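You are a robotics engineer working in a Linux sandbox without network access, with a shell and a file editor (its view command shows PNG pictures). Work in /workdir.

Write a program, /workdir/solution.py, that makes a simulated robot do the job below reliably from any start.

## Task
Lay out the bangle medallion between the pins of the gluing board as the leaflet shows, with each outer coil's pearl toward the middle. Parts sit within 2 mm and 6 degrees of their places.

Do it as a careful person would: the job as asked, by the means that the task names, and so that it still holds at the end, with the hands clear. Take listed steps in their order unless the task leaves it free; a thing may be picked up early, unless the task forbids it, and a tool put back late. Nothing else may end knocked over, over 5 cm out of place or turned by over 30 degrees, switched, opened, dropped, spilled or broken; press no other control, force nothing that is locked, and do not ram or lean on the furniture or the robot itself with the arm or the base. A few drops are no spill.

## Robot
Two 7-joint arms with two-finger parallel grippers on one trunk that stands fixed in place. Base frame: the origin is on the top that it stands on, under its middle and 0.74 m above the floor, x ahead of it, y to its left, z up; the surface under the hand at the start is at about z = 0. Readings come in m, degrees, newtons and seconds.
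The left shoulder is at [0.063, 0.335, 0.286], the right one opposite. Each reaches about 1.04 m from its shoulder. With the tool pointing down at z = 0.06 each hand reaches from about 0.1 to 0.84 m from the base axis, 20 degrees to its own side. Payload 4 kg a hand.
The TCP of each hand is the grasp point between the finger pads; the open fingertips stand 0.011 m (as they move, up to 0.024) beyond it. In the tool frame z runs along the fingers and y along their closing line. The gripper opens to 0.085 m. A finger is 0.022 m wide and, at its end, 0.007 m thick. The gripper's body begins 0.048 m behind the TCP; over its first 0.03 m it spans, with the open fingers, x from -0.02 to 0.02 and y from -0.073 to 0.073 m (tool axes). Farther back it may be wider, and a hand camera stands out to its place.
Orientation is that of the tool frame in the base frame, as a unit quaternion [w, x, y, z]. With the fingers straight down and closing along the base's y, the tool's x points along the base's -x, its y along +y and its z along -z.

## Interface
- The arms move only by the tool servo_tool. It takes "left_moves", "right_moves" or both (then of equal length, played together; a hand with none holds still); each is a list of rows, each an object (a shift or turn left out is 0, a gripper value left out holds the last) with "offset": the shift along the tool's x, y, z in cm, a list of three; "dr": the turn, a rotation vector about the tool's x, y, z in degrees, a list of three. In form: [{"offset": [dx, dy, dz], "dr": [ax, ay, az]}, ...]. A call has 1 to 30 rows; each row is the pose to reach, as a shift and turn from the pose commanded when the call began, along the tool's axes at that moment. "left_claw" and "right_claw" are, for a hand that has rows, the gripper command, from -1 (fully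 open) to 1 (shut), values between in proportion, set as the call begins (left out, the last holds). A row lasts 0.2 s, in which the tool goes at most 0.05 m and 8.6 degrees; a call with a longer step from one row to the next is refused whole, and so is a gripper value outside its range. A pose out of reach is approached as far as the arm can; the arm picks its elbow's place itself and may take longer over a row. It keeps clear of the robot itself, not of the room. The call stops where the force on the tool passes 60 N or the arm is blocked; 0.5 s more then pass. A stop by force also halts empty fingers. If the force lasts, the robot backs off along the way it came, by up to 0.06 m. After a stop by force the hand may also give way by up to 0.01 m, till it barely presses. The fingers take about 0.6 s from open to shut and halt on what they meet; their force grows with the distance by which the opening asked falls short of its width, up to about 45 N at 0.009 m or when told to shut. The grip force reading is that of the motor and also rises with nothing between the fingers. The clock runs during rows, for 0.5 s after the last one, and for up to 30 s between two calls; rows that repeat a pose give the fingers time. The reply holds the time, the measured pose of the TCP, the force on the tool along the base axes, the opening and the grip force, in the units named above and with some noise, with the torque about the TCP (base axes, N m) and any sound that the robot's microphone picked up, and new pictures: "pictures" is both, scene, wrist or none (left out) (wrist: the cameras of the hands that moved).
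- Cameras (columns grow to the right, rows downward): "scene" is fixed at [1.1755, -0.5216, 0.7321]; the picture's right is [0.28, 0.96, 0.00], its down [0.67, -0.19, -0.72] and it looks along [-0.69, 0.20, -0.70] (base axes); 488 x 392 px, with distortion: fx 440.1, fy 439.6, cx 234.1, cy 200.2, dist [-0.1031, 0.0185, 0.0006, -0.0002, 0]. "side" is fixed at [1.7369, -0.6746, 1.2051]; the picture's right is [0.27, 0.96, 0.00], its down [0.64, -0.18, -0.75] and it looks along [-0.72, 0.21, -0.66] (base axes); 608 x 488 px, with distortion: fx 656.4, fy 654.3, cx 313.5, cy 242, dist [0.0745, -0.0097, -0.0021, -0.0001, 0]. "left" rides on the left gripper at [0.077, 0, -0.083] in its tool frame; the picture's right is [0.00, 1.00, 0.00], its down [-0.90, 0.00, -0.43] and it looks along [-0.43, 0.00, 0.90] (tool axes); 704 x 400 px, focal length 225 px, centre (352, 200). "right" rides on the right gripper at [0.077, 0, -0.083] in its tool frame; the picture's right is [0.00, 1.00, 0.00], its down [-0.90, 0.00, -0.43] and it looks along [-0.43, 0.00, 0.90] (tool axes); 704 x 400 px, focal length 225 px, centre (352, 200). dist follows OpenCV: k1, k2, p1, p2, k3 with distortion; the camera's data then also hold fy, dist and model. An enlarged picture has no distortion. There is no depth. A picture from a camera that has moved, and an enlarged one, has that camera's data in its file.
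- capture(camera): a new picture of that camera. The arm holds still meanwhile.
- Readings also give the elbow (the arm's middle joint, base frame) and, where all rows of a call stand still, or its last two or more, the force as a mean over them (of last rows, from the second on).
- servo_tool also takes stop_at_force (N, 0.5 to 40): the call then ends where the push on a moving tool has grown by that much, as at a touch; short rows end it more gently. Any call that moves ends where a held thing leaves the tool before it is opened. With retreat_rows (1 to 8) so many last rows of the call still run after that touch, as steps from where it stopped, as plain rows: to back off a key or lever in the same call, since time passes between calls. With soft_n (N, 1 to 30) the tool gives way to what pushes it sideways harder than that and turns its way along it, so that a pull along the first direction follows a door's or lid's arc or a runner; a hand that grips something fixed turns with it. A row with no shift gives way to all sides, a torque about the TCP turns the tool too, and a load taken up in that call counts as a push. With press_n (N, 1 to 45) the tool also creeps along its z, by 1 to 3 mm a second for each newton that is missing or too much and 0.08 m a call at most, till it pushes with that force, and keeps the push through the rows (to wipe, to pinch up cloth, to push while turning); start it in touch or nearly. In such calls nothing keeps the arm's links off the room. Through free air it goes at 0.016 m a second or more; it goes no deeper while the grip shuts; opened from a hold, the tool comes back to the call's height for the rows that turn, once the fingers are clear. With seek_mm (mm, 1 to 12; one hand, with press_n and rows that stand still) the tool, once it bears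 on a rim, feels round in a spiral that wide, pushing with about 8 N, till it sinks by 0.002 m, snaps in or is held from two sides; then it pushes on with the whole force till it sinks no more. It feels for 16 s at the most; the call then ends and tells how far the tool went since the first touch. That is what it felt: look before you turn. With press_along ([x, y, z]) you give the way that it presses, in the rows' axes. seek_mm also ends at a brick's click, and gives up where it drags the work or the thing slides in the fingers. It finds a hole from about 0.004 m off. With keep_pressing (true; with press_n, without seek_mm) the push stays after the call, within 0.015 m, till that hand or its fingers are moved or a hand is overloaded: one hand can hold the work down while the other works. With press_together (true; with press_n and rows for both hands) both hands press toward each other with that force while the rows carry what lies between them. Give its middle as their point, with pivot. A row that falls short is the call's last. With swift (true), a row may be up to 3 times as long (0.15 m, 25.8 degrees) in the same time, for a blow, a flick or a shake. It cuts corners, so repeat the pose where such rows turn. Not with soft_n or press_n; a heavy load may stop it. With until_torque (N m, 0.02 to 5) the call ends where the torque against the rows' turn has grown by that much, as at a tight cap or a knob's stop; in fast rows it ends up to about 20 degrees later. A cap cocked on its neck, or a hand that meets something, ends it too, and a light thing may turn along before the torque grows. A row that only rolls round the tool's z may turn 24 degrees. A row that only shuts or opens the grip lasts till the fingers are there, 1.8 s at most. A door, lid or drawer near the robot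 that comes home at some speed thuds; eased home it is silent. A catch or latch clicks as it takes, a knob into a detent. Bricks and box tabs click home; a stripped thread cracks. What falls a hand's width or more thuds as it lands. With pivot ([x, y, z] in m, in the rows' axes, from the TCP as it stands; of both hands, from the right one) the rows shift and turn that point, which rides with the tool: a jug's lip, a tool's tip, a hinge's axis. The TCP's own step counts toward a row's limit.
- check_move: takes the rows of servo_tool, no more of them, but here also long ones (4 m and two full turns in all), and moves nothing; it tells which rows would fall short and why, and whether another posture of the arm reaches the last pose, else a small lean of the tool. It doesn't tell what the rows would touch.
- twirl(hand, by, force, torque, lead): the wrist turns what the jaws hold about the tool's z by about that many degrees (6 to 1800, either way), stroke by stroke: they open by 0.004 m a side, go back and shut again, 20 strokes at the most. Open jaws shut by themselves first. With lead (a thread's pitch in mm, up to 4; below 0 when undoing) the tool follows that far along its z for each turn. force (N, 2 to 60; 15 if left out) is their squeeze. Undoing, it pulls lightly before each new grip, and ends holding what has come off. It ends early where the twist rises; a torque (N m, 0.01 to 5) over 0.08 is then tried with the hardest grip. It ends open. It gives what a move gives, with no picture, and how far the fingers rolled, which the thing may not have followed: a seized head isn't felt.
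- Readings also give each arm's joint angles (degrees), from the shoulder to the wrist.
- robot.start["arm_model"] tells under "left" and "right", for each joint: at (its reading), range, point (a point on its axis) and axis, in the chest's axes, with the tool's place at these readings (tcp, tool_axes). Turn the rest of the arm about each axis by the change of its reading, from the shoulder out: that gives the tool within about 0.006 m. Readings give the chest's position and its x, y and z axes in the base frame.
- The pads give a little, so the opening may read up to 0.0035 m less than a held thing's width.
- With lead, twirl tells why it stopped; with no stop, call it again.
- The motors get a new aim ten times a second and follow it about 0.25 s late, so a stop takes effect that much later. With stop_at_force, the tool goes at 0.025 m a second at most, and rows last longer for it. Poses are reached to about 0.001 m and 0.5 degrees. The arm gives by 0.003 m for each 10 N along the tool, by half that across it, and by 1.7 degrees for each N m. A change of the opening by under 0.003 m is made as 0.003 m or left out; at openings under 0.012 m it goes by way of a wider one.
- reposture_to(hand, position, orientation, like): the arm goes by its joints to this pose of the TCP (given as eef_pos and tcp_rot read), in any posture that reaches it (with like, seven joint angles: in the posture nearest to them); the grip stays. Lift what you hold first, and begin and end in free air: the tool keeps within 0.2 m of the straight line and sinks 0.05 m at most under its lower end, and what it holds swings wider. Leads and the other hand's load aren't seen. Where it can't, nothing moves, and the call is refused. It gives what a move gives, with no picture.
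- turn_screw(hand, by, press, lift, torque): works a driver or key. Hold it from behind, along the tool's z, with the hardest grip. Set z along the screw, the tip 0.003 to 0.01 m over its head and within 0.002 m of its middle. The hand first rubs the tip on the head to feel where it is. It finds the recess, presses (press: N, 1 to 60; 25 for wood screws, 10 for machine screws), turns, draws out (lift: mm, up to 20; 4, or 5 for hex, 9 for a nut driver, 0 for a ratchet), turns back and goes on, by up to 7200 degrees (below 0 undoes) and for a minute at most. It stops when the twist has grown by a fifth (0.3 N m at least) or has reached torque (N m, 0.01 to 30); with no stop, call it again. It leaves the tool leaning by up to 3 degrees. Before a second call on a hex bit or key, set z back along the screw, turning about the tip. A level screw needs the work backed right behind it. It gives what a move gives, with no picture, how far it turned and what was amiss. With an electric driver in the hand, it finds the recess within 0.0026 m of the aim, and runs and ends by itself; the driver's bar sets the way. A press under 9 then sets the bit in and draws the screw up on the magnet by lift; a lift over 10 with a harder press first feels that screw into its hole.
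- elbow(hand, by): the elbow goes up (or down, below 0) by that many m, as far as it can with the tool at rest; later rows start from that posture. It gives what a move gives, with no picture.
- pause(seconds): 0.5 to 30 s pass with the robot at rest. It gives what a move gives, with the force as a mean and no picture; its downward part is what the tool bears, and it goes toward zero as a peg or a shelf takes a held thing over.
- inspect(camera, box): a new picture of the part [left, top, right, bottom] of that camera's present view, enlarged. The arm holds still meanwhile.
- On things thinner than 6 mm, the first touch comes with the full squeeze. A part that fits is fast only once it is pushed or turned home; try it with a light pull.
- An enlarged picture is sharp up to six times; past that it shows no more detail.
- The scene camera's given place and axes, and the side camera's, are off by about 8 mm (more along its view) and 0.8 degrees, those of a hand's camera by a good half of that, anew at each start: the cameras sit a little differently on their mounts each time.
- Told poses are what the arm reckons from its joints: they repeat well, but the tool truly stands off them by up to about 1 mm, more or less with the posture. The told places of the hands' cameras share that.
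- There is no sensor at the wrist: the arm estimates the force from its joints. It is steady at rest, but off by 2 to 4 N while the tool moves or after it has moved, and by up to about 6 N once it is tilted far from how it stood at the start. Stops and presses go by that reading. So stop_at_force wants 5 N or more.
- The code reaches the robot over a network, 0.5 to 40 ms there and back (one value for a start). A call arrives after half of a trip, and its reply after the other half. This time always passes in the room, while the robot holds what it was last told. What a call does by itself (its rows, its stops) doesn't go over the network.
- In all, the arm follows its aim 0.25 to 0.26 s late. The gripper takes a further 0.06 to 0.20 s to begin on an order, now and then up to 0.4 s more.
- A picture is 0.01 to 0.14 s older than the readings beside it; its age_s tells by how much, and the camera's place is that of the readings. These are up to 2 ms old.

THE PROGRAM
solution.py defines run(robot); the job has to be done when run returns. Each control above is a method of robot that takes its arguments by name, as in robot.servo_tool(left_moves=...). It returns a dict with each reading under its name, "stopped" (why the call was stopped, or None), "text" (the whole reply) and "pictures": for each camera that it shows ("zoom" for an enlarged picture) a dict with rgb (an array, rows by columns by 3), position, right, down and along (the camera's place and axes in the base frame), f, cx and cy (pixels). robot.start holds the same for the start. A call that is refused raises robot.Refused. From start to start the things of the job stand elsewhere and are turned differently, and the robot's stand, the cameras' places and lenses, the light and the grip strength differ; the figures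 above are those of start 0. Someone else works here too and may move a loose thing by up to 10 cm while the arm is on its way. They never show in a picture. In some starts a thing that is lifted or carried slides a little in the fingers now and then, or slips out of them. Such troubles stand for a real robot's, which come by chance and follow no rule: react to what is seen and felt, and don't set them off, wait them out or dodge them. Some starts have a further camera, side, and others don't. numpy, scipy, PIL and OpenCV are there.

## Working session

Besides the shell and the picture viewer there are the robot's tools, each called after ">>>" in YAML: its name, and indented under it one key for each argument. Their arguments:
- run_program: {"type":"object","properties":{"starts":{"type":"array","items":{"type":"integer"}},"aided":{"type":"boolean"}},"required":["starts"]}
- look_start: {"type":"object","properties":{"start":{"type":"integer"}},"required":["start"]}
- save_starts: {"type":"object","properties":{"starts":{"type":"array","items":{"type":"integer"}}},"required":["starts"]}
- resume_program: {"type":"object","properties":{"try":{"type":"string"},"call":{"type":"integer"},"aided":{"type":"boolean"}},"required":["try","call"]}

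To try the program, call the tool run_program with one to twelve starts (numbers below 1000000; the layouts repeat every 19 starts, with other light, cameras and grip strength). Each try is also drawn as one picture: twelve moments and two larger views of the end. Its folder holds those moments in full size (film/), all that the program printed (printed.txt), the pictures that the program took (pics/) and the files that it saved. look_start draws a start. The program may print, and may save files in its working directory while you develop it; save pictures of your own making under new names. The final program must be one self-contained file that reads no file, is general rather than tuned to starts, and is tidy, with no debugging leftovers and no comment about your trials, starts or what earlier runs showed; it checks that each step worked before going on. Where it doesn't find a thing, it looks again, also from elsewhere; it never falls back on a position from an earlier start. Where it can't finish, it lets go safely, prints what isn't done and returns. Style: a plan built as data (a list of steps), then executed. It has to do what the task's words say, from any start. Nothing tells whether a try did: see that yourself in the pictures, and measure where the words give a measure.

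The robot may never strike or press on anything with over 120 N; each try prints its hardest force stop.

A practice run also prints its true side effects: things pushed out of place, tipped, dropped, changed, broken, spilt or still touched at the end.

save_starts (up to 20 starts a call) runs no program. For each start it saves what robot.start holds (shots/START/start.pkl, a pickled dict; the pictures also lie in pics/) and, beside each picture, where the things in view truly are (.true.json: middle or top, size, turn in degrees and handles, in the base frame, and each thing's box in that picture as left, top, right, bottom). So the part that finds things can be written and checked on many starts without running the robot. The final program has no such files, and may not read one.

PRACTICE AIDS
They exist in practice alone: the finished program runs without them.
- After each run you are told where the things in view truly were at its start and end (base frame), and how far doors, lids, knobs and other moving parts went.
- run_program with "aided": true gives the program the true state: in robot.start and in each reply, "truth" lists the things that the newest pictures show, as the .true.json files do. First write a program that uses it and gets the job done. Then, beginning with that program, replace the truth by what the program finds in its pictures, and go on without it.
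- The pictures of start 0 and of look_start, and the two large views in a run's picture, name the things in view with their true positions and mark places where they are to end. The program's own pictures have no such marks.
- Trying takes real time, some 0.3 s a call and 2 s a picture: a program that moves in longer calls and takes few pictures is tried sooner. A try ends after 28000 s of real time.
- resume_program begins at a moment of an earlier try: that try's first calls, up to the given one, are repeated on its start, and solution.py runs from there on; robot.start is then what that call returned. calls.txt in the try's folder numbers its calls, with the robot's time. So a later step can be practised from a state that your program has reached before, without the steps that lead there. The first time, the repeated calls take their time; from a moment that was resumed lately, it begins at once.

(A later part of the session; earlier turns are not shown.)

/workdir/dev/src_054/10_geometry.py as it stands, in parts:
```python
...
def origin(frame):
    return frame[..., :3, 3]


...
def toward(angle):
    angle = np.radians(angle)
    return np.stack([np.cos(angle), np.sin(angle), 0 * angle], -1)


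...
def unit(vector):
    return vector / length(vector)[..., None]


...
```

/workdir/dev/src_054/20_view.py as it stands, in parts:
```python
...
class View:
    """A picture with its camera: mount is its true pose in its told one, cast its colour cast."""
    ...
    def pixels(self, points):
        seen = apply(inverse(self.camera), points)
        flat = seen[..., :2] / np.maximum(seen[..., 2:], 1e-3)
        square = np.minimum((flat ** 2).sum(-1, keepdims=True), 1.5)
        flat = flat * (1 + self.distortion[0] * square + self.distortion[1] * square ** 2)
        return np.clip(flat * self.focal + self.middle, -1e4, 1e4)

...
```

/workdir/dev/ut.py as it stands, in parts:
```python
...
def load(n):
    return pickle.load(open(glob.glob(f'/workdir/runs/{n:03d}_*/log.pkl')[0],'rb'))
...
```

>>> run_program:
  starts: [91,96,97,98,99,100,101,102,103,104,105,106]

```text
start 91: the program ran to its end; ended at 542 s after 531 calls; force stops 0; side effects: none; picture: runs/054_start91/film.png
truly, at the start (base frame, m): pink centre piece middle [0.473, -0.239, 0.006], turned 173.0 degrees; pearl coil middle [0.662, -0.47, 0.005], turned -61.0 degrees; pearl coil middle [0.741, -0.489, 0.005], turned -166.0 degrees; pearl coil middle [0.626, -0.512, 0.005], turned -122.0 degrees; pearl coil middle [0.718, -0.549, 0.005], turned 6.0 degrees; pearl coil middle [0.575, -0.548, 0.005], turned 84.0 degrees; pearl coil middle [0.647, -0.595, 0.005], turned -110.0 degrees; pearl coil middle [0.526, -0.593, 0.005], turned 118.0 degrees; pearl coil middle [0.589, -0.689, 0.005], turned 28.0 degrees; thin bangle middle [0.373, -0.186, 0.018], turned 138.0 degrees; thin bangle middle [0.307, -0.259, 0.018], turned 138.0 degrees; thin bangle middle [0.241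, -0.331, 0.018], turned 138.0 degrees; loose pearl middle [0.417, -0.342, 0.017], turned 131.0 degrees; hanging ring middle [0.31, -0.396, 0.004], turned 135.0 degrees; tight pompom middle [0.219, -0.45, 0.017], turned -161.0 degrees; gluing board middle [0.497, -0.451, 0.016], turned 135.0 degrees
truly, at the end (base frame, m): pink centre piece middle [0.496, -0.451, 0.024], turned 143.0 degrees; pearl coil middle [0.545, -0.451, 0.023], turned 1.0 degrees; pearl coil middle [0.497, -0.402, 0.023], turned 88.0 degrees; pearl coil middle [0.531, -0.485, 0.023], turned -44.0 degrees; pearl coil middle [0.462, -0.417, 0.023], turned 135.0 degrees; pearl coil middle [0.496, -0.499, 0.023], turned -88.0 degrees; pearl coil middle [0.531, -0.417, 0.023], turned 47.0 degrees; pearl coil middle [0.462, -0.486, 0.023], turned -138.0 degrees; pearl coil middle [0.448, -0.451, 0.023], turned -180.0 degrees; thin bangle middle [0.496, -0.451, 0.027], turned 103.0 degrees; thin bangle middle [0.497, -0.451, 0.021], turned 108.0 degrees; thin bangle middle [0.497, -0.451, 0.024], turned 115.0 degrees; loose pearl middle [0.497, -0.451, 0.024], turned 116.0 degrees; hanging ring middle [0.434, -0.514, 0.022], turned 120.0 degrees; tight pompom middle [0.557, -0.391, 0.035], turned -114.0 degrees; gluing board middle [0.497, -0.451, 0.016], turned 135.0 degrees
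The medallion is laid out.

start 96: the program ran to its end; ended at 661 s after 625 calls; force stops 0; side effects: none; picture: runs/054_start96/film.png
truly, at the start (base frame, m): pink centre piece middle [0.471, -0.198, 0.006], turned -44.0 degrees; pearl coil middle [0.626, -0.338, 0.005], turned -53.0 degrees; pearl coil middle [0.658, -0.469, 0.005], turned 154.0 degrees; pearl coil middle [0.626, -0.522, 0.005], turned -130.0 degrees; pearl coil middle [0.735, -0.457, 0.005], turned -51.0 degrees; pearl coil middle [0.564, -0.565, 0.005], turned 78.0 degrees; pearl coil middle [0.624, -0.606, 0.005], turned -108.0 degrees; pearl coil middle [0.517, -0.627, 0.005], turned 147.0 degrees; pearl coil middle [0.682, -0.566, 0.005], turned 64.0 degrees; thin bangle middle [0.347, -0.234, 0.018], turned 138.0 degrees; thin bangle middle [0.281, -0.306, 0.018], turned 138.0 degrees; thin bangle middle [0.215, -0.379, 0.018], turned 138.0 degrees; loose pearl middle [0.468, -0.291, 0.017], turned 144.0 degrees; hanging ring middle [0.387, -0.317, 0.004], turned 105.0 degrees; tight pompom middle [0.304, -0.405, 0.017], turned -93.0 degrees; medallion leaflet middle [0.223, -0.666, 0.133], turned 137.0 degrees
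truly, at the end (base frame, m): pink centre piece middle [0.497, -0.451, 0.024], turned -74.0 degrees; pearl coil middle [0.545, -0.451, 0.023], turned 1.0 degrees; pearl coil middle [0.531, -0.486, 0.023], turned -45.0 degrees; pearl coil middle [0.496, -0.5, 0.023], turned -91.0 degrees; pearl coil middle [0.531, -0.417, 0.024], turned 46.0 degrees; pearl coil middle [0.462, -0.485, 0.023], turned -136.0 degrees; pearl coil middle [0.462, -0.416, 0.023], turned 134.0 degrees; pearl coil middle [0.496, -0.403, 0.023], turned 89.0 degrees; pearl coil middle [0.447, -0.451, 0.023], turned 180.0 degrees; thin bangle middle [0.497, -0.451, 0.024], turned 106.0 degrees; thin bangle middle [0.496, -0.451, 0.021], turned 117.0 degrees; thin bangle middle [0.496, -0.451, 0.028], turned 137.0 degrees; loose pearl middle [0.497, -0.452, 0.024], turned 121.0 degrees; hanging ring middle [0.433, -0.514, 0.022], turned 67.0 degrees; tight pompom middle [0.557, -0.391, 0.035], turned -77.0 degrees; gluing board middle [0.497, -0.451, 0.016], turned 135.0 degrees
coil 3: the fingers closed on nothing.
coil 4: it doesn't lie on its seat yet.
coil 6: it doesn't lie on its seat yet.
coil 6: the fingers closed on nothing.
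bangle 1: it doesn't lie on its seat yet.
bangle 3: it doesn't lie on its seat yet.
The medallion is laid out.

start 97: the program ran to its end; ended at 583 s after 551 calls; force stops 0; side effects: none; picture: runs/054_start97/film.png
truly, at the start (base frame, m): pink centre piece middle [0.563, -0.248, 0.006], turned -111.0 degrees; pearl coil middle [0.675, -0.386, 0.005], turned -74.0 degrees; pearl coil middle [0.7, -0.515, 0.005], turned 136.0 degrees; pearl coil middle [0.656, -0.462, 0.005], turned -155.0 degrees; pearl coil middle [0.687, -0.573, 0.005], turned -49.0 degrees; pearl coil middle [0.589, -0.551, 0.005], turned 69.0 degrees; pearl coil middle [0.637, -0.639, 0.005], turned -81.0 degrees; pearl coil middle [0.488, -0.639, 0.005], turned 132.0 degrees; pearl coil middle [0.53, -0.664, 0.005], turned 39.0 degrees; thin bangle middle [0.37, -0.241, 0.018], turned 133.0 degrees; thin bangle middle [0.299, -0.308, 0.018], turned 133.0 degrees; thin bangle middle [0.227, -0.375, 0.018], turned 133.0 degrees; loose pearl middle [0.475, -0.284, 0.017], turned 138.0 degrees; hanging ring middle [0.401, -0.363, 0.004], turned 168.0 degrees; tight pompom middle [0.314, -0.538, 0.017], turned 159.0 degrees; gluing board middle [0.497, -0.451, 0.016], turned 135.0 degrees
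truly, at the end (base frame, m): pink centre piece middle [0.496, -0.451, 0.024], turned -133.0 degrees; pearl coil middle [0.545, -0.451, 0.023], turned 1.0 degrees; pearl coil middle [0.531, -0.416, 0.023], turned 46.0 degrees; pearl coil middle [0.532, -0.487, 0.023], turned -44.0 degrees; pearl coil middle [0.496, -0.402, 0.023], turned 92.0 degrees; pearl coil middle [0.462, -0.486, 0.023], turned -137.0 degrees; pearl coil middle [0.447, -0.451, 0.024], turned 180.0 degrees; pearl coil middle [0.496, -0.5, 0.023], turned -91.0 degrees; pearl coil middle [0.462, -0.416, 0.023], turned 133.0 degrees; thin bangle middle [0.496, -0.452, 0.024], turned 103.0 degrees; thin bangle middle [0.496, -0.45, 0.021], turned 111.0 degrees; thin bangle middle [0.497, -0.451, 0.027], turned 102.0 degrees; loose pearl middle [0.497, -0.452, 0.024], turned 116.0 degrees; hanging ring middle [0.434, -0.514, 0.022], turned 137.0 degrees; tight pompom middle [0.557, -0.39, 0.035], turned -172.0 degrees; gluing board middle [0.496, -0.451, 0.016], turned 135.0 degrees
bangle 1: it doesn't lie on its seat yet.
The medallion is laid out.

start 98: the program ran to its end; ended at 580 s after 574 calls; force stops 0; side effects: none; picture: runs/054_start98/film.png
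truly, at the start (base frame, m): pink centre piece middle [0.46, -0.265, 0.006], turned 142.0 degrees; pearl coil middle [0.683, -0.399, 0.005], turned -59.0 degrees; pearl coil middle [0.717, -0.478, 0.005], turned -163.0 degrees; pearl coil middle [0.608, -0.502, 0.005], turned -153.0 degrees; pearl coil middle [0.651, -0.467, 0.005], turned -60.0 degrees; pearl coil middle [0.571, -0.575, 0.005], turned 91.0 degrees; pearl coil middle [0.683, -0.597, 0.005], turned -111.0 degrees; pearl coil middle [0.528, -0.621, 0.005], turned 153.0 degrees; pearl coil middle [0.658, -0.654, 0.005], turned 32.0 degrees; thin bangle middle [0.384, -0.176, 0.018], turned 135.0 degrees; thin bangle middle [0.315, -0.246, 0.018], turned 135.0 degrees; thin bangle middle [0.246, -0.315, 0.018], turned 135.0 degrees; loose pearl middle [0.413, -0.347, 0.017], turned 132.0 degrees; hanging ring middle [0.341, -0.418, 0.004], turned 139.0 degrees; tight pompom middle [0.581, -0.293, 0.017], turned -172.0 degrees; medallion leaflet middle [0.291, -0.598, 0.133], turned 133.0 degrees
truly, at the end (base frame, m): pink centre piece middle [0.496, -0.451, 0.024], turned 119.0 degrees; pearl coil middle [0.545, -0.451, 0.023], turned 0.0 degrees; pearl coil middle [0.531, -0.416, 0.023], turned 46.0 degrees; pearl coil middle [0.496, -0.5, 0.023], turned -89.0 degrees; pearl coil middle [0.531, -0.486, 0.023], turned -45.0 degrees; pearl coil middle [0.461, -0.486, 0.023], turned -137.0 degrees; pearl coil middle [0.462, -0.416, 0.023], turned 134.0 degrees; pearl coil middle [0.497, -0.402, 0.023], turned 90.0 degrees; pearl coil middle [0.448, -0.451, 0.024], turned -179.0 degrees; thin bangle middle [0.496, -0.451, 0.027], turned 98.0 degrees; thin bangle middle [0.496, -0.452, 0.021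], turned 99.0 degrees; thin bangle middle [0.497, -0.451, 0.024], turned 113.0 degrees; loose pearl middle [0.497, -0.452, 0.024], turned 117.0 degrees; hanging ring middle [0.434, -0.514, 0.022], turned 125.0 degrees; tight pompom middle [0.558, -0.391, 0.035], turned 165.0 degrees; gluing board middle [0.496, -0.451, 0.016], turned 135.0 degrees
coil 3: it doesn't lie on its seat yet.
coil 6: it doesn't lie on its seat yet.
bangle 2: it doesn't lie on its seat yet.
The medallion is laid out.

start 99: the program ran to its end; ended at 566 s after 528 calls; force stops 0; side effects: none; picture: runs/054_start99/film.png
truly, at the start (base frame, m): pink centre piece middle [0.493, -0.253, 0.006], turned -163.0 degrees; pearl coil middle [0.659, -0.469, 0.005], turned -72.0 degrees; pearl coil middle [0.737, -0.492, 0.005], turned 161.0 degrees; pearl coil middle [0.629, -0.515, 0.005], turned -152.0 degrees; pearl coil middle [0.694, -0.565, 0.005], turned -23.0 degrees; pearl coil middle [0.548, -0.567, 0.005], turned 67.0 degrees; pearl coil middle [0.607, -0.606, 0.005], turned -108.0 degrees; pearl coil middle [0.492, -0.629, 0.005], turned 36.0 degrees; pearl coil middle [0.642, -0.668, 0.005], turned 57.0 degrees; thin bangle middle [0.389, -0.163, 0.018], turned 135.0 degrees; thin bangle middle [0.32, -0.232, 0.018], turned 135.0 degrees; thin bangle middle [0.251, -0.302, 0.018], turned 135.0 degrees; loose pearl middle [0.403, -0.307, 0.017], turned 128.0 degrees; hanging ring middle [0.346, -0.383, 0.004], turned -23.0 degrees; tight pompom middle [0.251, -0.431, 0.017], turned 74.0 degrees; medallion leaflet middle [0.27, -0.652, 0.133], turned 135.0 degrees
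truly, at the end (base frame, m): pink centre piece middle [0.497, -0.451, 0.024], turned 174.0 degrees; pearl coil middle [0.545, -0.45, 0.023], turned -1.0 degrees; pearl coil middle [0.462, -0.416, 0.023], turned 134.0 degrees; pearl coil middle [0.532, -0.486, 0.023], turned -44.0 degrees; pearl coil middle [0.497, -0.402, 0.023], turned 92.0 degrees; pearl coil middle [0.462, -0.486, 0.023], turned -135.0 degrees; pearl coil middle [0.531, -0.416, 0.023], turned 48.0 degrees; pearl coil middle [0.497, -0.5, 0.023], turned -91.0 degrees; pearl coil middle [0.448, -0.451, 0.023], turned 180.0 degrees; thin bangle middle [0.497, -0.452, 0.027], turned 88.0 degrees; thin bangle middle [0.496, -0.452, 0.021], turned 102.0 degrees; thin bangle middle [0.497, -0.45, 0.024], turned 103.0 degrees; loose pearl middle [0.497, -0.451, 0.024], turned 106.0 degrees; hanging ring middle [0.434, -0.513, 0.022], turned -38.0 degrees; tight pompom middle [0.556, -0.391, 0.035], turned 106.0 degrees; gluing board middle [0.497, -0.451, 0.016], turned 135.0 degrees
bangle 1: it doesn't lie on its seat yet.
bangle 3: it doesn't lie on its seat yet.
The medallion is laid out.

start 100: the program ran to its end; ended at 582 s after 564 calls; force stops 0; side effects: none; picture: runs/054_start100/film.png
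truly, at the start (base frame, m): pink centre piece middle [0.302, 0.409, 0.006], turned -66.0 degrees; pearl coil middle [0.509, 0.624, 0.005], turned 48.0 degrees; pearl coil middle [0.589, 0.66, 0.005], turned -70.0 degrees; pearl coil middle [0.537, 0.574, 0.005], turned -34.0 degrees; pearl coil middle [0.622, 0.613, 0.005], turned 44.0 degrees; pearl coil middle [0.605, 0.519, 0.005], turned 162.0 degrees; pearl coil middle [0.744, 0.447, 0.005], turned -34.0 degrees; pearl coil middle [0.663, 0.323, 0.005], turned -156.0 degrees; pearl coil middle [0.709, 0.505, 0.005], turned 130.0 degrees; thin bangle middle [0.287, 0.283, 0.018], turned -132.0 degrees; thin bangle middle [0.359, 0.217, 0.018], turned -132.0 degrees; thin bangle middle [0.431, 0.151, 0.018], turned -132.0 degrees; hanging ring middle [0.439, 0.595, 0.004], turned -53.0 degrees; tight pompom middle [0.537, 0.211, 0.017], turned -80.0 degrees; gluing board middle [0.522, 0.426, 0.016], turned -135.0 degrees; pearl stand middle [0.432, 0.317, 0.007], turned -129.0 degrees
truly, at the end (base frame, m): pink centre piece middle [0.521, 0.424, 0.024], turned -69.0 degrees; pearl coil middle [0.522, 0.473, 0.023], turned 87.0 degrees; pearl coil middle [0.52, 0.376, 0.024], turned -91.0 degrees; pearl coil middle [0.556, 0.46, 0.023], turned 45.0 degrees; pearl coil middle [0.487, 0.459, 0.023], turned 135.0 degrees; pearl coil middle [0.571, 0.425, 0.023], turned 0.0 degrees; pearl coil middle [0.487, 0.391, 0.023], turned -136.0 degrees; pearl coil middle [0.556, 0.39, 0.023], turned -47.0 degrees; pearl coil middle [0.473, 0.424, 0.023], turned 179.0 degrees; thin bangle middle [0.522, 0.425, 0.024], turned -102.0 degrees; thin bangle middle [0.522, 0.425, 0.021], turned -101.0 degrees; thin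 bangle middle [0.521, 0.425, 0.027], turned -95.0 degrees; loose pearl middle [0.521, 0.424, 0.024], turned -114.0 degrees; hanging ring middle [0.584, 0.362, 0.022], turned -83.0 degrees; tight pompom middle [0.461, 0.486, 0.035], turned -44.0 degrees; gluing board middle [0.521, 0.425, 0.016], turned -135.0 degrees
coil 5: it doesn't lie on its seat yet.
The medallion is laid out.

start 101: the program ran to its end; ended at 507 s after 489 calls; force stops 0; side effects: none; picture: runs/054_start101/film.png
truly, at the start (base frame, m): pink centre piece middle [0.438, -0.384, 0.006], turned 126.0 degrees; pearl coil middle [0.708, -0.509, 0.005], turned -61.0 degrees; pearl coil middle [0.798, -0.505, 0.005], turned -178.0 degrees; pearl coil middle [0.661, -0.56, 0.005], turned -130.0 degrees; pearl coil middle [0.723, -0.575, 0.005], turned -53.0 degrees; pearl coil middle [0.607, -0.605, 0.005], turned 103.0 degrees; pearl coil middle [0.652, -0.654, 0.005], turned -117.0 degrees; pearl coil middle [0.449, -0.65, 0.005], turned 157.0 degrees; pearl coil middle [0.668, -0.713, 0.005], turned 32.0 degrees; thin bangle middle [0.404, -0.232, 0.018], turned 141.0 degrees; thin bangle middle [0.342, -0.308, 0.018], turned 141.0 degrees; thin bangle middle [0.28, -0.384, 0.018], turned 141.0 degrees; loose pearl middle [0.64, -0.358, 0.017], turned 114.0 degrees; hanging ring middle [0.309, -0.479, 0.004], turned -16.0 degrees; tight pompom middle [0.518, -0.689, 0.017], turned 109.0 degrees; medallion leaflet middle [0.248, -0.657, 0.133], turned 139.0 degrees
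truly, at the end (base frame, m): pink centre piece middle [0.531, -0.486, 0.024], turned 120.0 degrees; pearl coil middle [0.566, -0.521, 0.023], turned -43.0 degrees; pearl coil middle [0.498, -0.451, 0.023], turned 134.0 degrees; pearl coil middle [0.533, -0.536, 0.023], turned -89.0 degrees; pearl coil middle [0.581, -0.485, 0.023], turned -1.0 degrees; pearl coil middle [0.497, -0.521, 0.023], turned -136.0 degrees; pearl coil middle [0.567, -0.451, 0.023], turned 45.0 degrees; pearl coil middle [0.532, -0.437, 0.023], turned 90.0 degrees; pearl coil middle [0.482, -0.486, 0.023], turned -179.0 degrees; thin bangle middle [0.533, -0.485, 0.027], turned 103.0 degrees; thin bangle middle [0.532, -0.486, 0.021], turned 118.0 degrees; thin bangle middle [0.532, -0.485, 0.024], turned 148.0 degrees; loose pearl middle [0.532, -0.487, 0.024], turned 99.0 degrees; hanging ring middle [0.469, -0.549, 0.022], turned -16.0 degrees; tight pompom middle [0.593, -0.426, 0.035], turned 121.0 degrees; gluing board middle [0.532, -0.486, 0.016], turned 135.0 degrees
bangle 3: it doesn't lie on its seat yet.
The medallion is laid out.

start 102: the program ran to its end; ended at 552 s after 511 calls; force stops 0; side effects: none; picture: runs/054_start102/film.png
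truly, at the start (base frame, m): pink centre piece middle [0.459, -0.291, 0.006], turned 149.0 degrees; pearl coil middle [0.667, -0.444, 0.005], turned -54.0 degrees; pearl coil middle [0.718, -0.42, 0.005], turned -177.0 degrees; pearl coil middle [0.635, -0.511, 0.005], turned -137.0 degrees; pearl coil middle [0.728, -0.494, 0.005], turned -45.0 degrees; pearl coil middle [0.568, -0.549, 0.005], turned 61.0 degrees; pearl coil middle [0.687, -0.597, 0.005], turned -105.0 degrees; pearl coil middle [0.496, -0.652, 0.005], turned 157.0 degrees; pearl coil middle [0.525, -0.601, 0.005], turned 18.0 degrees; thin bangle middle [0.393, -0.192, 0.018], turned 130.0 degrees; thin bangle middle [0.318, -0.255, 0.018], turned 130.0 degrees; thin bangle middle [0.243, -0.317, 0.018], turned 130.0 degrees; loose pearl middle [0.366, -0.381, 0.017], turned 134.0 degrees; hanging ring middle [0.629, -0.321, 0.004], turned -93.0 degrees; tight pompom middle [0.294, -0.406, 0.017], turned -44.0 degrees; gluing board middle [0.497, -0.451, 0.016], turned 135.0 degrees
truly, at the end (base frame, m): pink centre piece middle [0.497, -0.45, 0.024], turned 126.0 degrees; pearl coil middle [0.546, -0.45, 0.023], turned 4.0 degrees; pearl coil middle [0.532, -0.416, 0.023], turned 44.0 degrees; pearl coil middle [0.531, -0.486, 0.023], turned -44.0 degrees; pearl coil middle [0.462, -0.416, 0.023], turned 135.0 degrees; pearl coil middle [0.462, -0.485, 0.023], turned -137.0 degrees; pearl coil middle [0.448, -0.45, 0.023], turned 180.0 degrees; pearl coil middle [0.497, -0.401, 0.023], turned 90.0 degrees; pearl coil middle [0.497, -0.499, 0.023], turned -89.0 degrees; thin bangle middle [0.496, -0.45, 0.024], turned 92.0 degrees; thin bangle middle [0.497, -0.45, 0.021], turned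 100.0 degrees; thin bangle middle [0.497, -0.451, 0.027], turned 107.0 degrees; loose pearl middle [0.497, -0.451, 0.024], turned 126.0 degrees; hanging ring middle [0.434, -0.514, 0.022], turned -123.0 degrees; tight pompom middle [0.558, -0.39, 0.035], turned -29.0 degrees; gluing board middle [0.497, -0.451, 0.016], turned 135.0 degrees
coil 4: it doesn't lie on its seat yet.
The medallion is laid out.

start 103: the program ran to its end; ended at 586 s after 546 calls; force stops 0; side effects: none; picture: runs/054_start103/film.png
truly, at the start (base frame, m): pink centre piece middle [0.268, 0.479, 0.006], turned -44.0 degrees; pearl coil middle [0.509, 0.628, 0.005], turned 32.0 degrees; pearl coil middle [0.631, 0.688, 0.005], turned -110.0 degrees; pearl coil middle [0.544, 0.562, 0.005], turned -41.0 degrees; pearl coil middle [0.58, 0.602, 0.005], turned 79.0 degrees; pearl coil middle [0.591, 0.526, 0.005], turned 164.0 degrees; pearl coil middle [0.674, 0.616, 0.005], turned 13.0 degrees; pearl coil middle [0.692, 0.46, 0.005], turned -135.0 degrees; pearl coil middle [0.662, 0.532, 0.005], turned 133.0 degrees; thin bangle middle [0.257, 0.343, 0.018], turned -137.0 degrees; thin bangle middle [0.324, 0.271, 0.018], turned -137.0 degrees; thin bangle middle [0.391, 0.2, 0.018], turned -137.0 degrees; loose pearl middle [0.415, 0.348, 0.017], turned -127.0 degrees; hanging ring middle [0.377, 0.608, 0.004], turned 164.0 degrees; tight pompom middle [0.46, 0.278, 0.017], turned 56.0 degrees; gluing board middle [0.487, 0.461, 0.016], turned -135.0 degrees
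truly, at the end (base frame, m): pink centre piece middle [0.486, 0.461, 0.024], turned -58.0 degrees; pearl coil middle [0.486, 0.51, 0.023], turned 92.0 degrees; pearl coil middle [0.486, 0.412, 0.023], turned -90.0 degrees; pearl coil middle [0.535, 0.461, 0.023], turned 0.0 degrees; pearl coil middle [0.521, 0.496, 0.023], turned 45.0 degrees; pearl coil middle [0.522, 0.426, 0.023], turned -47.0 degrees; pearl coil middle [0.452, 0.426, 0.023], turned -137.0 degrees; pearl coil middle [0.437, 0.461, 0.023], turned 178.0 degrees; pearl coil middle [0.452, 0.496, 0.024], turned 136.0 degrees; thin bangle middle [0.487, 0.462, 0.024], turned -100.0 degrees; thin bangle middle [0.487, 0.46, 0.021], turned -105.0 degrees; thin bangle middle [0.487, 0.46, 0.027], turned -99.0 degrees; loose pearl middle [0.486, 0.461, 0.024], turned -112.0 degrees; hanging ring middle [0.549, 0.399, 0.022], turned 149.0 degrees; tight pompom middle [0.426, 0.522, 0.035], turned 87.0 degrees; gluing board middle [0.487, 0.461, 0.016], turned -135.0 degrees
bangle 1: it doesn't lie on its seat yet.
bangle 2: it doesn't lie on its seat yet.
The medallion is laid out.

start 104: the program ran to its end; ended at 776 s after 669 calls; force stops 0; side effects: none; picture: runs/054_start104/film.png
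truly, at the start (base frame, m): pink centre piece middle [0.471, -0.237, 0.006], turned 37.0 degrees; pearl coil middle [0.711, -0.434, 0.005], turned -64.0 degrees; pearl coil middle [0.686, -0.504, 0.005], turned 141.0 degrees; pearl coil middle [0.619, -0.512, 0.005], turned -134.0 degrees; pearl coil middle [0.653, -0.556, 0.005], turned -34.0 degrees; pearl coil middle [0.565, -0.556, 0.005], turned 80.0 degrees; pearl coil middle [0.623, -0.604, 0.005], turned -85.0 degrees; pearl coil middle [0.488, -0.629, 0.005], turned 146.0 degrees; pearl coil middle [0.589, -0.697, 0.005], turned 4.0 degrees; thin bangle middle [0.391, -0.175, 0.018], turned 136.0 degrees; thin bangle middle [0.323, -0.246, 0.018], turned 136.0 degrees; thin bangle middle [0.255, -0.316, 0.018], turned 136.0 degrees; loose pearl middle [0.39, -0.29, 0.017], turned 123.0 degrees; hanging ring middle [0.179, -0.383, 0.004], turned -114.0 degrees; tight pompom middle [0.364, -0.393, 0.017], turned 126.0 degrees; medallion leaflet middle [0.278, -0.674, 0.133], turned 128.0 degrees
truly, at the end (base frame, m): pink centre piece middle [0.497, -0.451, 0.024], turned 7.0 degrees; pearl coil middle [0.531, -0.416, 0.023], turned 49.0 degrees; pearl coil middle [0.546, -0.451, 0.023], turned 2.0 degrees; pearl coil middle [0.496, -0.501, 0.023], turned -91.0 degrees; pearl coil middle [0.531, -0.486, 0.023], turned -43.0 degrees; pearl coil middle [0.448, -0.452, 0.023], turned -179.0 degrees; pearl coil middle [0.496, -0.402, 0.023], turned 90.0 degrees; pearl coil middle [0.462, -0.486, 0.023], turned -138.0 degrees; pearl coil middle [0.462, -0.416, 0.023], turned 135.0 degrees; thin bangle middle [0.497, -0.451, 0.027], turned 98.0 degrees; thin bangle middle [0.497, -0.45, 0.021], turned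 103.0 degrees; thin bangle middle [0.497, -0.452, 0.024], turned 114.0 degrees; loose pearl middle [0.496, -0.45, 0.024], turned 100.0 degrees; hanging ring middle [0.433, -0.514, 0.022], turned -115.0 degrees; tight pompom middle [0.556, -0.391, 0.035], turned 133.0 degrees; gluing board middle [0.497, -0.451, 0.016], turned 135.0 degrees
coil 1: the fingers closed on nothing.
coil 5: it doesn't lie on its seat yet.
coil 7: the arm stopped short (stopped in row 9 (right hand): the held thing left the tool; the commanded pose is now the measured one).
coil 7: it is no longer where it was.
coil 7: the arm stopped short (stopped in row 8 (right hand): the held thing left the tool; the commanded pose is now the measured one).
coil 8: it doesn't lie on its seat yet.
bangle 1: it doesn't lie on its seat yet.
The medallion is laid out.

start 105: the program ran to its end; ended at 553 s after 516 calls; force stops 0; side effects: none; picture: runs/054_start105/film.png
truly, at the start (base frame, m): pink centre piece middle [0.558, -0.229, 0.006], turned -35.0 degrees; pearl coil middle [0.692, -0.42, 0.005], turned -40.0 degrees; pearl coil middle [0.729, -0.579, 0.005], turned -172.0 degrees; pearl coil middle [0.659, -0.467, 0.005], turned -168.0 degrees; pearl coil middle [0.623, -0.519, 0.005], turned -18.0 degrees; pearl coil middle [0.556, -0.554, 0.005], turned 67.0 degrees; pearl coil middle [0.609, -0.603, 0.005], turned -81.0 degrees; pearl coil middle [0.527, -0.612, 0.005], turned 138.0 degrees; pearl coil middle [0.563, -0.663, 0.005], turned -21.0 degrees; thin bangle middle [0.419, -0.197, 0.018], turned 136.0 degrees; thin bangle middle [0.351, -0.268, 0.018], turned 136.0 degrees; thin bangle middle [0.283, -0.338, 0.018], turned 136.0 degrees;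 loose pearl middle [0.45, -0.282, 0.017], turned 114.0 degrees; hanging ring middle [0.233, -0.26, 0.004], turned 72.0 degrees; tight pompom middle [0.332, -0.439, 0.017], turned 86.0 degrees; gluing board middle [0.497, -0.451, 0.016], turned 135.0 degrees
truly, at the end (base frame, m): pink centre piece middle [0.497, -0.451, 0.024], turned -57.0 degrees; pearl coil middle [0.531, -0.416, 0.023], turned 46.0 degrees; pearl coil middle [0.448, -0.45, 0.023], turned 180.0 degrees; pearl coil middle [0.545, -0.451, 0.023], turned 1.0 degrees; pearl coil middle [0.532, -0.485, 0.023], turned -44.0 degrees; pearl coil middle [0.462, -0.485, 0.023], turned -136.0 degrees; pearl coil middle [0.496, -0.402, 0.023], turned 90.0 degrees; pearl coil middle [0.496, -0.5, 0.023], turned -91.0 degrees; pearl coil middle [0.462, -0.416, 0.023], turned 135.0 degrees; thin bangle middle [0.497, -0.451, 0.027], turned 99.0 degrees; thin bangle middle [0.496, -0.45, 0.021], turned 105.0 degrees; thin bangle middle [0.497, -0.451, 0.024], turned 137.0 degrees; loose pearl middle [0.497, -0.452, 0.024], turned 92.0 degrees; hanging ring middle [0.434, -0.513, 0.022], turned 49.0 degrees; tight pompom middle [0.557, -0.39, 0.035], turned 100.0 degrees; gluing board middle [0.497, -0.451, 0.016], turned 135.0 degrees
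bangle 1: it doesn't lie on its seat yet.
The medallion is laid out.

start 106: the program ran to its end; ended at 581 s after 544 calls; force stops 0; side effects: none; picture: runs/054_start106/film.png
truly, at the start (base frame, m): pink centre piece middle [0.527, -0.203, 0.006], turned 21.0 degrees; pearl coil middle [0.656, -0.368, 0.005], turned -49.0 degrees; pearl coil middle [0.73, -0.576, 0.005], turned 153.0 degrees; pearl coil middle [0.61, -0.499, 0.005], turned -151.0 degrees; pearl coil middle [0.667, -0.471, 0.005], turned -59.0 degrees; pearl coil middle [0.559, -0.562, 0.005], turned 82.0 degrees; pearl coil middle [0.635, -0.589, 0.005], turned -71.0 degrees; pearl coil middle [0.522, -0.622, 0.005], turned 154.0 degrees; pearl coil middle [0.56, -0.666, 0.005], turned 21.0 degrees; thin bangle middle [0.395, -0.19, 0.018], turned 138.0 degrees; thin bangle middle [0.33, -0.263, 0.018], turned 138.0 degrees; thin bangle middle [0.264, -0.336, 0.018], turned 138.0 degrees; loose pearl middle [0.405, -0.292, 0.017], turned 162.0 degrees; hanging ring middle [0.368, -0.369, 0.004], turned 143.0 degrees; tight pompom middle [0.326, -0.426, 0.017], turned -29.0 degrees; medallion leaflet middle [0.307, -0.685, 0.133], turned 149.0 degrees
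truly, at the end (base frame, m): pink centre piece middle [0.496, -0.452, 0.024], turned -8.0 degrees; pearl coil middle [0.531, -0.416, 0.023], turned 45.0 degrees; pearl coil middle [0.447, -0.451, 0.023], turned 180.0 degrees; pearl coil middle [0.496, -0.5, 0.023], turned -90.0 degrees; pearl coil middle [0.546, -0.451, 0.023], turned -2.0 degrees; pearl coil middle [0.461, -0.486, 0.023], turned -136.0 degrees; pearl coil middle [0.497, -0.402, 0.023], turned 93.0 degrees; pearl coil middle [0.532, -0.486, 0.023], turned -45.0 degrees; pearl coil middle [0.462, -0.416, 0.023], turned 134.0 degrees; thin bangle middle [0.496, -0.451, 0.027], turned 101.0 degrees; thin bangle middle [0.498, -0.451, 0.021], turned 106.0 degrees; thin bangle middle [0.496, -0.451, 0.024], turned 117.0 degrees; loose pearl middle [0.497, -0.452, 0.024], turned 140.0 degrees; hanging ring middle [0.434, -0.514, 0.022], turned 113.0 degrees; tight pompom middle [0.557, -0.39, 0.035], turned -11.0 degrees; gluing board middle [0.497, -0.451, 0.016], turned 135.0 degrees
coil 6: it doesn't lie on its seat yet.
bangle 1: it doesn't lie on its seat yet.
bangle 2: it doesn't lie on its seat yet.
The medallion is laid out.
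```

```bash
cd /workdir; cmp solution.py dev/final_v4.py && echo same; grep -nE "open\(|pickle|truth|import |_say|runs/" solution.py; ls runs/054_start96 runs/054_start96/film
cat > dev/t102.py <<'E'
import numpy as np
# end truth of run 054 (mm, deg): board | centre | 8 coils (x,y,yaw) | 3 bangles | pearl | ring | pompom
D={91:"497 -451|496 -451|545 -451 1,497 -402 88,531 -485 -44,462 -417 135,496 -499 -88,531 -417 47,462 -486 -138,448 -451 -180|496 -451,497 -451,497 -451|497 -451|434 -514|557 -391",
96:"497 -451|497 -451|545 -451 1,531 -486 -45,496 -500 -91,531 -417 46,462 -485 -136,462 -416 134,496 -403 89,447 -451 180|497 -451,496 -451,496 -451|497 -452|433 -514|557 -391",
97:"496 -451|496 -451|545 -451 1,531 -416 46,532 -487 -44,496 -402 92,462 -486 -137,447 -451 180,496 -500 -91,462 -416 133|496 -452,496 -450,497 -451|497 -452|434 -514|557 -390",
98:"496 -451|496 -451|545 -451 0,531 -416 46,496 -500 -89,531 -486 -45,461 -486 -137,462 -416 134,497 -402 90,448 -451 -179|496 -451,496 -452,497 -451|497 -452|434 -514|558 -391",
99:"497 -451|497 -451|545 -450 -1,462 -416 134,532 -486 -44,497 -402 92,462 -486 -135,531 -416 48,497 -500 -91,448 -451 180|497 -452,496 -452,497 -450|497 -451|434 -513|556 -391",
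100:"521 425|521 424|522 473 87,520 376 -91,556 460 45,487 459 135,571 425 0,487 391 -136,556 390 -47,473 424 179|522 425,522 425,521 425|521 424|584 362|461 486",
101:"532 -486|531 -486|566 -521 -43,498 -451 134,533 -536 -89,581 -485 -1,497 -521 -136,567 -451 45,532 -437 90,482 -486 -179|533 -485,532 -486,532 -485|532 -487|469 -549|593 -426",
102:"497 -451|497 -450|546 -450 4,532 -416 44,531 -486 -44,462 -416 135,462 -485 -137,448 -450 180,497 -401 90,497 -499 -89|496 -450,497 -450,497 -451|497 -451|434 -514|558 -390",
103:"487 461|486 461|486 510 92,486 412 -90,535 461 0,521 496 45,522 426 -47,452 426 -137,437 461 178,452 496 136|487 462,487 460,487 460|486 461|549 399|426 522",
104:"497 -451|497 -451|531 -416 49,546 -451 2,496 -501 -91,531 -486 -43,448 -452 -179,496 -402 90,462 -486 -138,462 -416 135|497 -451,497 -450,497 -452|496 -450|433 -514|556 -391",
105:"497 -451|497 -451|531 -416 46,448 -450 180,545 -451 1,532 -485 -44,462 -485 -136,496 -402 90,496 -500 -91,462 -416 135|497 -451,496 -450,497 -451|497 -452|434 -513|557 -390",
106:"497 -451|496 -452|531 -416 45,447 -451 180,496 -500 -90,546 -451 -2,461 -486 -136,497 -402 93,532 -486 -45,462 -416 134|496 -451,498 -451,496 -451|497 -452|434 -514|557 -390"}
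u=lambda a:np.array([np.cos(np.radians(a)),np.sin(np.radians(a))])
for s,t in D.items():
    b,c,co,ba,pe,ri,po=[np.array([[float(x) for x in r.split()] for r in g.split(',')]) for g in t.split('|')]
    b=b[0]; post=-135 if b[1]<0 else -45; n=lambda v:np.linalg.norm(v,axis=-1).max()
    ang=np.round(np.degrees(np.arctan2(*(co[:,:2]-b).T[::-1]))/45)*45
    print(s,'slots',len(set(ang%360)),'centre %.1f coil %.1f yaw %.0f bangle %.1f pearl %.1f ring %.1f pompom %.1f'%(n(c-b),n(co[:,:2]-b-49.1*u(ang).T),np.abs((co[:,2]-ang+180)%360-180).max(),n(ba-b),n(pe-b),n(ri-b-88.9*u(post)),n(po-b+85.6*u(post))))
E
python dev/t102.py
```

```text
same
7:from dataclasses import dataclass, replace
8:from itertools import islice
10:import cv2
11:import numpy as np
12:from scipy import ndimage, optimize
13:from scipy.spatial.transform import Rotation
runs/054_start96:
calls.txt
film
film.png
pics
printed.txt
solution.py

runs/054_start96/film:
00_0s.png
01_24s.png
02_59s.png
03_96s.png
04_131s.png
05_165s.png
06_204s.png
07_254s.png
08_316s.png
09_436s.png
10_540s.png
11_661s.png
91 slots 8 centre 1.0 coil 1.5 yaw 3 bangle 1.0 pearl 0.0 ring 0.2 pompom 0.7
96 slots 8 centre 0.0 coil 1.5 yaw 1 bangle 1.0 pearl 1.0 ring 1.1 pompom 0.7
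97 slots 8 centre 0.0 coil 1.8 yaw 2 bangle 1.0 pearl 1.4 ring 0.9 pompom 0.7
98 slots 8 centre 0.0 coil 1.1 yaw 2 bangle 1.0 pearl 1.4 ring 0.9 pompom 1.6
99 slots 8 centre 0.0 coil 1.5 yaw 3 bangle 1.4 pearl 0.0 ring 0.9 pompom 1.6
100 slots 8 centre 1.0 coil 1.5 yaw 3 bangle 1.0 pearl 1.0 ring 0.2 pompom 0.7
101 slots 8 centre 1.0 coil 1.3 yaw 2 bangle 1.4 pearl 1.0 ring 0.2 pompom 0.7
102 slots 8 centre 1.0 coil 1.1 yaw 4 bangle 1.4 pearl 0.0 ring 0.2 pompom 0.7
103 slots 8 centre 1.0 coil 1.1 yaw 2 bangle 1.0 pearl 1.0 ring 1.2 pompom 0.7
104 slots 8 centre 0.0 coil 1.3 yaw 4 bangle 1.0 pearl 1.4 ring 1.1 pompom 1.6
105 slots 8 centre 0.0 coil 1.1 yaw 1 bangle 1.4 pearl 1.0 ring 0.9 pompom 0.7
106 slots 8 centre 1.4 coil 1.3 yaw 3 bangle 1.0 pearl 1.0 ring 0.2 pompom 0.7
```

View /workdir/runs/054_start104/film.png

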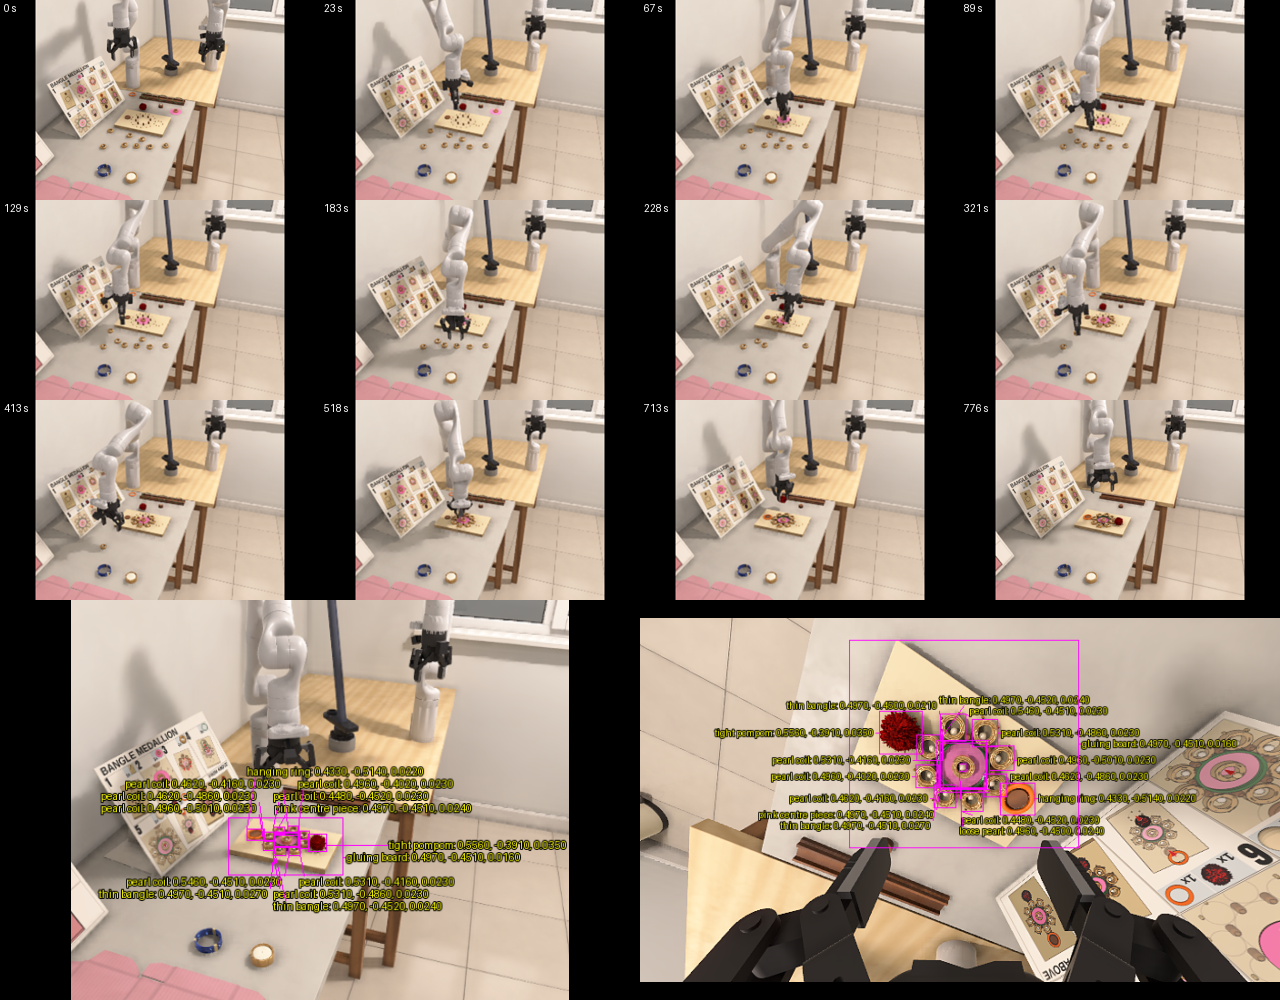

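```bash
cd /workdir/dev; cat > t103.py <<'E'
from env import *
def pic(f):
    j=json.load(open(f[:-4]+'.json')); return View(dict(j,rgb=cv2.imread(f)[...,::-1]))
tiles=[]
for s in [91]+list(range(96,107)):
    fs=sorted(glob.glob(f'/workdir/runs/054_start{s}/pics/*.png'),key=lambda f:int(f.split('/')[-1].split('_')[0]))
    c={100:(521.5,425),103:(486.6,461),101:(532,-486)}.get(s,(496.5,-451)); c=np.array([*c,25.])
    best=None
    for f in fs[-32:]:
        v=pic(f); P=c+np.vstack([66*toward(np.arange(0,360,30.)),[0,0,0]]); u=v.pixels(P)
        inside=((u>0)&(u<[704,400])).all(1).sum(); down=unit(origin(v.camera)-c)[2]
        sc=inside+3*down
        if best is None or sc>=best[0]: best=(sc,v,u[-1])
    im=cv2.resize(best[1].rgb,(528,300),interpolation=cv2.INTER_AREA).copy()
    cv2.putText(im,str(s),(5,22),0,0.7,(0,0,255),2); tiles.append(im)
cv2.imwrite('a.png',np.vstack([np.hstack(tiles[i:i+3]) for i in range(0,12,3)])[...,::-1])
fs=sorted(glob.glob('/workdir/runs/054_start96/pics/*.png'),key=lambda f:int(f.split('/')[-1].split('_')[0]))
L=[cv2.resize(cv2.imread(f),(528,300),interpolation=cv2.INTER_AREA) for f in fs[-14:-2]]
cv2.imwrite('b.png',np.vstack([np.hstack(L[i:i+3]) for i in range(0,12,3)]))
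E
python t103.py
```

```text
(no output)
```

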